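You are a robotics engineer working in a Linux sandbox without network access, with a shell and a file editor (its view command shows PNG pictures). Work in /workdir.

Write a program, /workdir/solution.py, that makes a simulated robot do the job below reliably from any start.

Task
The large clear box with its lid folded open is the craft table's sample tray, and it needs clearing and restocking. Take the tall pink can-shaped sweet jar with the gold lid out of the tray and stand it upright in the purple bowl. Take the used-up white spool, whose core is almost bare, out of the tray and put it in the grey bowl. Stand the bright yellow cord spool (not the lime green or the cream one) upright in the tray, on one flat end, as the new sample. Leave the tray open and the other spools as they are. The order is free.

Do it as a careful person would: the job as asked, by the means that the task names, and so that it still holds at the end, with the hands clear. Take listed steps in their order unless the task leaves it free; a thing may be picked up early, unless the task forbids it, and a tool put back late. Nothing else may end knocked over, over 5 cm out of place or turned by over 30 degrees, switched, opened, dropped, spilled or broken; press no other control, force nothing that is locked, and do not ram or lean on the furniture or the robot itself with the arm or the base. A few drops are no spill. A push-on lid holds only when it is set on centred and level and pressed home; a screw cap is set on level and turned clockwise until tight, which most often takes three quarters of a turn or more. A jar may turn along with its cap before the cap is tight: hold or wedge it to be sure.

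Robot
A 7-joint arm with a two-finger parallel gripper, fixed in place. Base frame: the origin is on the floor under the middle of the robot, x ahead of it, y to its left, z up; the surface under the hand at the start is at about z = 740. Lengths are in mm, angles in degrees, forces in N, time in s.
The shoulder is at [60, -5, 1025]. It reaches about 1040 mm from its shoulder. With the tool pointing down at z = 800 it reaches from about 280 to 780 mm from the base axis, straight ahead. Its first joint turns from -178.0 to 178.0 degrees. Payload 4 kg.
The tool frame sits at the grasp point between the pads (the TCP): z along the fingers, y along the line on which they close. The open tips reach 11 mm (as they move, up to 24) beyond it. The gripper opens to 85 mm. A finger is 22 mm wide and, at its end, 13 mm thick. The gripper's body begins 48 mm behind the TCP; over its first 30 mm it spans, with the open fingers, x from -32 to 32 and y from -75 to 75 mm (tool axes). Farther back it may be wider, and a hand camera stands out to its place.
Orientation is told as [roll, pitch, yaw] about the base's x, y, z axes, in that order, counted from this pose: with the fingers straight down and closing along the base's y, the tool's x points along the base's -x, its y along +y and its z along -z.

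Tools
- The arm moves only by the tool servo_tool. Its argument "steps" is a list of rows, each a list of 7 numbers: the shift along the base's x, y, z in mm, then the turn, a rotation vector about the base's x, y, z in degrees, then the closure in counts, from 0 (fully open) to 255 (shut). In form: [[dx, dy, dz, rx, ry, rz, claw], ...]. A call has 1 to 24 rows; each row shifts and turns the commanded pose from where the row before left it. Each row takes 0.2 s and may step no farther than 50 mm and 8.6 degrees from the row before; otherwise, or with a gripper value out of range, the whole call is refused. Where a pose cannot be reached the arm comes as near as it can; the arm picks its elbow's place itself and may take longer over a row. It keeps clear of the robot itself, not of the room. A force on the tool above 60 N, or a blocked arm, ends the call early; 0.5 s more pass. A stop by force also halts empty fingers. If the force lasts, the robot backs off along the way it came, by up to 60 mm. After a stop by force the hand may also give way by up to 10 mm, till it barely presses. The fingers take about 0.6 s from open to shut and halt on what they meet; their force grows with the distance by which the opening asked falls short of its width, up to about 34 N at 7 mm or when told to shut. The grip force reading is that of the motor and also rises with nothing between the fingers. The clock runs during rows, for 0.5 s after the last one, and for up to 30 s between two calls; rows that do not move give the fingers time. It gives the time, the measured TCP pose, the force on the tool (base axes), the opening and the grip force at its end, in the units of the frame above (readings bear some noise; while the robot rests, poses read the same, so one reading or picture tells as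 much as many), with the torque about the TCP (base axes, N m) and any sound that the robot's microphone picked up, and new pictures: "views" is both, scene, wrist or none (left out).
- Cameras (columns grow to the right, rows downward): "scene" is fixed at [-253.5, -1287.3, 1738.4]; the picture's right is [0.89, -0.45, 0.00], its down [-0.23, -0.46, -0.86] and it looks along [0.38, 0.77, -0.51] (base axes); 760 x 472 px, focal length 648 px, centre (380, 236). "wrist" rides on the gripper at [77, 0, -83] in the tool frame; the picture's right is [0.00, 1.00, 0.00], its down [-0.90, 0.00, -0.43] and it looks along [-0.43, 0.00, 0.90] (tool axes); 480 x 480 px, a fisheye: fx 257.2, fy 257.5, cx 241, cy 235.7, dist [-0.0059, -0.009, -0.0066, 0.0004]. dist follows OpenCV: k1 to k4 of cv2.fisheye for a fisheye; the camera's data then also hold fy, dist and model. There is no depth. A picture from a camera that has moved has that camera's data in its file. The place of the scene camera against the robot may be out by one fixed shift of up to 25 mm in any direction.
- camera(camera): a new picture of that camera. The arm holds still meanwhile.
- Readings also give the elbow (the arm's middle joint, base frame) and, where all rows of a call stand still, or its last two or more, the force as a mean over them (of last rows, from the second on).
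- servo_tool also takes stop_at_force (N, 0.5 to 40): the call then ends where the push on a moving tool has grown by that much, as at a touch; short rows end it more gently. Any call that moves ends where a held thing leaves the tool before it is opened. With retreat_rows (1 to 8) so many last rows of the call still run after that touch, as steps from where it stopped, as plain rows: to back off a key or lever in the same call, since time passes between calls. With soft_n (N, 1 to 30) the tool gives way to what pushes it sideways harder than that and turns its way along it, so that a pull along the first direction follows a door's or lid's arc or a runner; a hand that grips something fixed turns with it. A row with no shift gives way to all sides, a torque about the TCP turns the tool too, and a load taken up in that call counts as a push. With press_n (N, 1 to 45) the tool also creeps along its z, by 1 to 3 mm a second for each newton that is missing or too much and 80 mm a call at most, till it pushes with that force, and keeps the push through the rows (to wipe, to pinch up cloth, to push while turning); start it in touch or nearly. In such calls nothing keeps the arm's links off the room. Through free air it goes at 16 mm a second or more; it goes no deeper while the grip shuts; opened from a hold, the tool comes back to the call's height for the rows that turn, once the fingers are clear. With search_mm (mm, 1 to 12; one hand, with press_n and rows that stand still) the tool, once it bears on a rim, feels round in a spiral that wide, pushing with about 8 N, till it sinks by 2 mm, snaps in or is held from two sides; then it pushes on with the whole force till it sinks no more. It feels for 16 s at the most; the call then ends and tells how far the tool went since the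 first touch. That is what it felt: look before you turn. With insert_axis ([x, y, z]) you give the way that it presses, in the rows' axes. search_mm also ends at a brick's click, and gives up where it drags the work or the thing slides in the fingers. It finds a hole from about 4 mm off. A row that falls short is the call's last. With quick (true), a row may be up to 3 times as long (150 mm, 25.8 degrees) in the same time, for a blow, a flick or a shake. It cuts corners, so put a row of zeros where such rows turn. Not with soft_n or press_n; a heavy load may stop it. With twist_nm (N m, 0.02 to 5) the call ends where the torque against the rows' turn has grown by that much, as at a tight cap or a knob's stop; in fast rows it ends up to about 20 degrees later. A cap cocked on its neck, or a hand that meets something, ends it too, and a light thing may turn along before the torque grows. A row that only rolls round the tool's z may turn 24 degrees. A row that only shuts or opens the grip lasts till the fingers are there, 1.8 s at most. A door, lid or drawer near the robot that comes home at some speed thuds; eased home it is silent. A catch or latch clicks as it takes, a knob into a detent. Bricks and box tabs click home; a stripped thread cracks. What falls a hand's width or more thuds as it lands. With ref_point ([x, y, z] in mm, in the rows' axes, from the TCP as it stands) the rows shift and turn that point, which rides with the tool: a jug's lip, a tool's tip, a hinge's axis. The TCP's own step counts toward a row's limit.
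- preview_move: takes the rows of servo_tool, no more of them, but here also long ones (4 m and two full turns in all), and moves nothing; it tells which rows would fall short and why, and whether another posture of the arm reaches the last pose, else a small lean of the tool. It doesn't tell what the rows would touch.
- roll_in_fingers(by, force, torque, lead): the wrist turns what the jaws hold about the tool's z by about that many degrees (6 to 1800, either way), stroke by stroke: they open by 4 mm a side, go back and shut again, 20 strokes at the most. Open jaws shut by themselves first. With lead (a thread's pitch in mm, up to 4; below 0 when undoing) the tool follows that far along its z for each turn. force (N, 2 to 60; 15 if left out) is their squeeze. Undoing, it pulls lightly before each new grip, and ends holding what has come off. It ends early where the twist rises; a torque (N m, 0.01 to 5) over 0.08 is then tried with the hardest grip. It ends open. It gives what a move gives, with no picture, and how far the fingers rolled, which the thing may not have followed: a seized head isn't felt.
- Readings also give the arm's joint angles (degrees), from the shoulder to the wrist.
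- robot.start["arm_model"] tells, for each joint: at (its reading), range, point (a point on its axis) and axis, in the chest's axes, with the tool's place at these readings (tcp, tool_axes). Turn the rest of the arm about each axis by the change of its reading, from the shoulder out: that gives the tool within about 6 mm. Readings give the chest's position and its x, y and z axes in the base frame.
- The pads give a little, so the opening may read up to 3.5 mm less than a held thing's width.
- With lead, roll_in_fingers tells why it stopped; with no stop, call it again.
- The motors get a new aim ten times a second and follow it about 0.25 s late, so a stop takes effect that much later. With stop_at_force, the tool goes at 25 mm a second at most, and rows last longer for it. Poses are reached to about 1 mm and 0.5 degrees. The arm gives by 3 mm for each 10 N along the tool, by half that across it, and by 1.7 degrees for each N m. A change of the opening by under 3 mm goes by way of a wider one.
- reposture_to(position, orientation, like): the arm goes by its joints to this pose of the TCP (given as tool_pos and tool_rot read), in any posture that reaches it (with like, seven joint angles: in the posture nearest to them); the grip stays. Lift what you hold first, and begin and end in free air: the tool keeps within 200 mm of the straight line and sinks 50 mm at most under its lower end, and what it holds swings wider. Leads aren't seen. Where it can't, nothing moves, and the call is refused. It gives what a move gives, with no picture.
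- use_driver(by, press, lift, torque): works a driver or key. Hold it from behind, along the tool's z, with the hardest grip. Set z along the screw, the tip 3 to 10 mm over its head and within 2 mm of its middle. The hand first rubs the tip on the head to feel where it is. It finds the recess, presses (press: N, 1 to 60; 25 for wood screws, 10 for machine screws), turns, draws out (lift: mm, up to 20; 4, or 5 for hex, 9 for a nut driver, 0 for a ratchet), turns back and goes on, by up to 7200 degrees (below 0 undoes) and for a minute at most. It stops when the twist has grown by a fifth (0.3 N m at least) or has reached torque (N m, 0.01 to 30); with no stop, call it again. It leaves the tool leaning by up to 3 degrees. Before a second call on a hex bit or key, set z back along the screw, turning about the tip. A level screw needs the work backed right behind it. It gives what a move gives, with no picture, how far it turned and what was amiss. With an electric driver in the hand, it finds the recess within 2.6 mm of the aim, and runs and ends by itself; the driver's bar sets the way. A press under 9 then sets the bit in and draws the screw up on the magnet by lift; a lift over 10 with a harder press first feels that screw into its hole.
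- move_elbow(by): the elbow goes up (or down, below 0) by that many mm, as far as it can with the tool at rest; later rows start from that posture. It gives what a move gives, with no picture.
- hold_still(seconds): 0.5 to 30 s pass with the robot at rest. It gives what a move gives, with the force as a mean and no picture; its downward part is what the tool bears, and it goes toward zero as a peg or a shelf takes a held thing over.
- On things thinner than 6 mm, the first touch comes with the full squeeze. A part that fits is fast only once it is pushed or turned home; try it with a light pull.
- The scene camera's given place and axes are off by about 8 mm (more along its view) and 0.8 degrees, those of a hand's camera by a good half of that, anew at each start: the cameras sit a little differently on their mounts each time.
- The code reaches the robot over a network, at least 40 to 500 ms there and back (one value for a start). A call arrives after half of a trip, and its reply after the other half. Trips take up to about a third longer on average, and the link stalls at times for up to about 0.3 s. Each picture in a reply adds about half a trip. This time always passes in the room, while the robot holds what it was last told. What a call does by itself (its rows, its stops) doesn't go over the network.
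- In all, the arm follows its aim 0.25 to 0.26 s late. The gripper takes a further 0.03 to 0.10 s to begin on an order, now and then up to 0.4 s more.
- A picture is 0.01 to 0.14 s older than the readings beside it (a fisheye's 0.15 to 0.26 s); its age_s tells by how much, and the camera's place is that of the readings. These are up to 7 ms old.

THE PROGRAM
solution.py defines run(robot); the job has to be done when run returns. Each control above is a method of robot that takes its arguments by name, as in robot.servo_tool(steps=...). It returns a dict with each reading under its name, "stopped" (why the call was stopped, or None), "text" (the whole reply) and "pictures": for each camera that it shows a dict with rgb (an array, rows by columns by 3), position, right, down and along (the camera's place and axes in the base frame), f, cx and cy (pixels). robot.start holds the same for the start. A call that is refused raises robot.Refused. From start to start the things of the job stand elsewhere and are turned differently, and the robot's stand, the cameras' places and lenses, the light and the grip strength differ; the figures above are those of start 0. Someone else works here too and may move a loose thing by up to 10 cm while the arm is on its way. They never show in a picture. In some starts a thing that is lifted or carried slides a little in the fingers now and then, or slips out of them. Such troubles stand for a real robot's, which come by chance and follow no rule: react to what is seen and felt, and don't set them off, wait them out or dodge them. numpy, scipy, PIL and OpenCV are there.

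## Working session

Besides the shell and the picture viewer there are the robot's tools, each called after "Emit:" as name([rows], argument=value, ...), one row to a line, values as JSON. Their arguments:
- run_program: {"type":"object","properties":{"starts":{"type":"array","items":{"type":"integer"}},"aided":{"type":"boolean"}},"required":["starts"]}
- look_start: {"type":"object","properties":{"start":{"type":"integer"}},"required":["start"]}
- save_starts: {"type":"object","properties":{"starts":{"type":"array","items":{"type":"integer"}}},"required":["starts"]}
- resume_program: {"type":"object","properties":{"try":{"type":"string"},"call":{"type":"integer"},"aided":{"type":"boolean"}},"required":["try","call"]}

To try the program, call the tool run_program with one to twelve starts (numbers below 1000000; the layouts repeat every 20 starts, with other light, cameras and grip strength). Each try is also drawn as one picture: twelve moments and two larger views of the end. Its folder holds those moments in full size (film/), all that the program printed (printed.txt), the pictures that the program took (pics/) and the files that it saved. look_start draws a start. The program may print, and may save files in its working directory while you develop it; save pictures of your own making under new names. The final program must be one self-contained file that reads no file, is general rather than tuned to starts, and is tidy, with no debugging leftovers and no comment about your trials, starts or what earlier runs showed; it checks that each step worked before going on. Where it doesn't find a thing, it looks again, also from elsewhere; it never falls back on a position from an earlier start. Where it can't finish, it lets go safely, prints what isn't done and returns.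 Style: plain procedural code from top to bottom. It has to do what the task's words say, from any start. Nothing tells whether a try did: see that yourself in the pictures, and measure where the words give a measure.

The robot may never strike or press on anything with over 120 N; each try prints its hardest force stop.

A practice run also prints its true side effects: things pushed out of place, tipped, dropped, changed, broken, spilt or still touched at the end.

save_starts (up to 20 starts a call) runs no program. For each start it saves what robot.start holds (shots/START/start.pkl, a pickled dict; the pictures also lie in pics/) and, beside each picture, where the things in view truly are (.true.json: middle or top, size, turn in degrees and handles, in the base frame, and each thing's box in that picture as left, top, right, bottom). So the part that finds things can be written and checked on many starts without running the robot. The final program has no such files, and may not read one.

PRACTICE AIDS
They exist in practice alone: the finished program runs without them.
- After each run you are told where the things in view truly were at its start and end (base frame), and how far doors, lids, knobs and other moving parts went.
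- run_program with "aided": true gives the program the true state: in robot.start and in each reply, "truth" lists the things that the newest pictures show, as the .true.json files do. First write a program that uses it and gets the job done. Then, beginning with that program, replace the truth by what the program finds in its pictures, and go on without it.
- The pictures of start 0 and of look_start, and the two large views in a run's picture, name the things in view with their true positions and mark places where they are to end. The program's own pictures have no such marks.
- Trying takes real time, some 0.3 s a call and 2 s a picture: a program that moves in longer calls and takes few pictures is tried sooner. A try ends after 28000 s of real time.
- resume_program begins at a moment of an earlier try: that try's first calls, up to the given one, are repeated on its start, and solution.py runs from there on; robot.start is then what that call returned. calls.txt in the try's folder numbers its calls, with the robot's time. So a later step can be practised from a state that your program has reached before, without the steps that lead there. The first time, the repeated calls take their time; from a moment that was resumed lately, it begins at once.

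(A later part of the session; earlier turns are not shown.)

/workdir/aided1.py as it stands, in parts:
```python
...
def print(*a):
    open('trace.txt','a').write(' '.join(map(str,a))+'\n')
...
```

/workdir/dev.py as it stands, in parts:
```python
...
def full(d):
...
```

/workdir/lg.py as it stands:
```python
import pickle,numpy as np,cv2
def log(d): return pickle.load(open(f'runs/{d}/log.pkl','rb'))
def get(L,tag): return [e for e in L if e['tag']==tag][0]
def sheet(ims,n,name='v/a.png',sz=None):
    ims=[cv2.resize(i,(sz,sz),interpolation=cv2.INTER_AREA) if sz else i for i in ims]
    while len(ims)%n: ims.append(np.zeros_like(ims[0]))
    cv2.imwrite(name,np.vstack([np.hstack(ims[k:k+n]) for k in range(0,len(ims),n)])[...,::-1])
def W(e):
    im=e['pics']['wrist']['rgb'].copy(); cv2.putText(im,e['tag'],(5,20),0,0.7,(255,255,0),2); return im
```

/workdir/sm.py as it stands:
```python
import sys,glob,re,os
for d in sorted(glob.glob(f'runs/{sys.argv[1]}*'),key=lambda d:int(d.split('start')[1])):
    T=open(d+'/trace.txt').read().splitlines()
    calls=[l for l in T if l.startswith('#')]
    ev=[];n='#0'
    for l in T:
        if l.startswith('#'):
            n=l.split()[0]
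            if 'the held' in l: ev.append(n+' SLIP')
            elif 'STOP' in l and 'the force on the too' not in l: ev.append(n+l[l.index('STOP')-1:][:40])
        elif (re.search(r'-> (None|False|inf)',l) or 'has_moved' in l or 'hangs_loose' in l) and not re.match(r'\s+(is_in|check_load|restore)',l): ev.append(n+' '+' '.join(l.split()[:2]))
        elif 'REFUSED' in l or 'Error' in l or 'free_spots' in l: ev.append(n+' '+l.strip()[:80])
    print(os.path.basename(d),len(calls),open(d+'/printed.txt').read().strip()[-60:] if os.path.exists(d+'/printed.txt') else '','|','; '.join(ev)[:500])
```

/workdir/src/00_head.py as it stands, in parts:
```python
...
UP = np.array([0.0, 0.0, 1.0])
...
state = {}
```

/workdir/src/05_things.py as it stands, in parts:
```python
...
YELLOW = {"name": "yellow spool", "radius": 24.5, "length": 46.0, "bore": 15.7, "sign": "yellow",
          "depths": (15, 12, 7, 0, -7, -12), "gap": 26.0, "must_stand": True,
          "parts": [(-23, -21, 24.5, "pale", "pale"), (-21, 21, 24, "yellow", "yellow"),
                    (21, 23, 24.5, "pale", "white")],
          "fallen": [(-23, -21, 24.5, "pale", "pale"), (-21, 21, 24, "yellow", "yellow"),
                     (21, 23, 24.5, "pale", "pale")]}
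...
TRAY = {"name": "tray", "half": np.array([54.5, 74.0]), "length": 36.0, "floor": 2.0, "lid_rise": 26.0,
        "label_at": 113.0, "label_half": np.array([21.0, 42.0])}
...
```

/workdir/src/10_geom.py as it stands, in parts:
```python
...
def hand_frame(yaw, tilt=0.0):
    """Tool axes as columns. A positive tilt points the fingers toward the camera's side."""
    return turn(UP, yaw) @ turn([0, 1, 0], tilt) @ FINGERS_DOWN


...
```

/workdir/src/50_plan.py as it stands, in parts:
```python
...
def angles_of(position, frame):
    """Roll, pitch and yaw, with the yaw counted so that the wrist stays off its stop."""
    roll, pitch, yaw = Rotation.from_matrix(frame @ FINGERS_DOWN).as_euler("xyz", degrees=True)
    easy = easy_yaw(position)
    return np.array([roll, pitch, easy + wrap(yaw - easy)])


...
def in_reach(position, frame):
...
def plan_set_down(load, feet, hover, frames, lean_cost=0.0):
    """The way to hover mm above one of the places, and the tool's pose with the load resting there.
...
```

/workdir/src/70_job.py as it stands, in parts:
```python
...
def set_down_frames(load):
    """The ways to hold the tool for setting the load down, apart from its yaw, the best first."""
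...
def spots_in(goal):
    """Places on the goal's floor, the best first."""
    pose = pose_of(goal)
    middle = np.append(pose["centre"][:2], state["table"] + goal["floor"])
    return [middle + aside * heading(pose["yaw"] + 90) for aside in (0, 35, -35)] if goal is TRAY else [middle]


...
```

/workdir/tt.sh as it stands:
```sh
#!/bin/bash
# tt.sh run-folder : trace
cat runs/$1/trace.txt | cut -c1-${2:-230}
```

Emit:
resume_program(try="021_start220", call=5, aided=true)

```text
start 220: the program ran to its end; ended at 904 s after 215 calls; force stops 0; side effects: slop bowl was pushed out of place; slop bowl was dropped, not set down; picture: runs/024_start220/film.png
truly, at the start (base frame, mm): sealed fruit drop jar middle [320.0, 93.0, 807.0], turned -90.0 degrees; kit bowl middle [387.0, 242.0, 765.0], turned -16.0 degrees; used-up cord spool middle [320.0, 17.0, 765.0], turned -90.0 degrees; slop bowl middle [400.0, -343.0, 770.0], turned 71.0 degrees; cord spool middle [882.0, 165.0, 808.0], turned -90.0 degrees; card box middle [320.0, 60.0, 758.0], turned -90.0 degrees; second jig outer clip lever middle [595.0, -10.0, 829.0], turned to -2.0 degrees (shut -2.0, open 24.0); letter clip middle [612.0, -5.0, 839.0], turned 15.0 degrees; card box lid middle [432.0, 60.0, 783.0], turned to 170.0 degrees (shut 0.0, open 170.0); workshop card middle [600.0, -260.0, 740.0], turned -85.0 degrees; bracelet jig middle [696.0, 18.0, 784.0], turned 15.0 degrees
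truly, at the end (base frame, mm): sealed fruit drop jar middle [392.0, 233.0, 809.0], turned -70.0 degrees; kit bowl middle [391.0, 235.0, 765.0], turned -45.0 degrees; used-up cord spool middle [482.0, -168.0, 767.0], turned -32.0 degrees; slop bowl middle [485.0, -162.0, 770.0], turned -34.0 degrees; cord spool middle [511.0, 26.0, 763.0], turned 124.0 degrees; card box middle [285.0, 62.0, 758.0], turned -89.0 degrees; workshop card middle [600.0, -260.0, 740.0], turned -85.0 degrees; workshop card middle [585.0, -400.0, 740.0], turned -97.0 degrees; second jig outer clip lever middle [615.0, -27.0, 829.0], turned to -2.0 degrees (shut -2.0, open 24.0); letter clip middle [632.0, -20.0, 839.0], turned 21.0 degrees; card box lid middle [397.0, 65.0, 783.0], turned to 170.0 degrees (shut 0.0, open 170.0); rubber stamp middle [730.0, -270.0, 775.0], turned -84.0 degrees; pencil middle [690.0, -410.0, 744.0], turned -82.0 degrees; spare clip lever middle [591.0, -528.0, 752.0], turned to -35.0 degrees (shut -35.0, open 24.0); letter clip middle [597.0, -539.0, 762.0], turned -65.0 degrees; bracelet jig middle [714.0, 11.0, 784.0], turned 21.0 degrees
truly, parts that move: second jig outer clip lever turns from -2 (shut) to 24 (open) degrees: -2 at the start, -2 to -2 on the way, -2 at the end; card box lid turns from 0 (shut) to 170 (open) degrees: 170 at the start, 170 to 170 on the way, 170 at the end; second jig sliding post slides from 0 (shut) to 140 (open) mm: 0 at the start, 0 to 0 on the way, 0 at the end; second jig inner clip lever turns from -2 (shut) to 24 (open) degrees: -2 at the start, -2 to -2 on the way, -2 at the end; second jig wing nut turns from 0 (shut) to 180 (open) degrees: 0 at the start, 0 to 0 on the way, 0 at the end; first jig outer clip lever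 turns from -2 (shut) to 24 (open) degrees: -2 at the start, -2 to -2 on the way, -2 at the end; first jig sliding post slides from 0 (shut) to 140 (open) mm: 0 at the start, 0 to 0 on the way, 0 at the end; red pliers arm turns from 0 (shut) to 10 (open) degrees: -0 at the start, -0 to -0 on the way, -0 at the end
Not done: the yellow spool is not in the tray as asked.
```

```bash
cd /workdir && ls runs | tail -2; python3 sm.py 024
```

```text
023_start9
024_start220
024_start220 216 Not done: the yellow spool is not in the tray as asked. | #14P hangs_loose ->; #14P hangs_loose ->; #14P free_spots sweet -> ([315,424,742],[385,444,742],[415,-126,742],[485,-126,742]); #14P plan_set_down ->; #15P hangs_loose ->; #16P hangs_loose ->; #17P hangs_loose ->; #18P hangs_loose ->; #19P hangs_loose ->; #20P hangs_loose ->; #27P find sweet; #35P hangs_loose ->; #35P hangs_loose ->; #35P free_spots sweet -> ([311,430,742],[311,500,742],[381,450,742],[381,520,742]); #46P SLIP; #84P find grey; #95P find used-up; #97P find used-up; #102P find used
```

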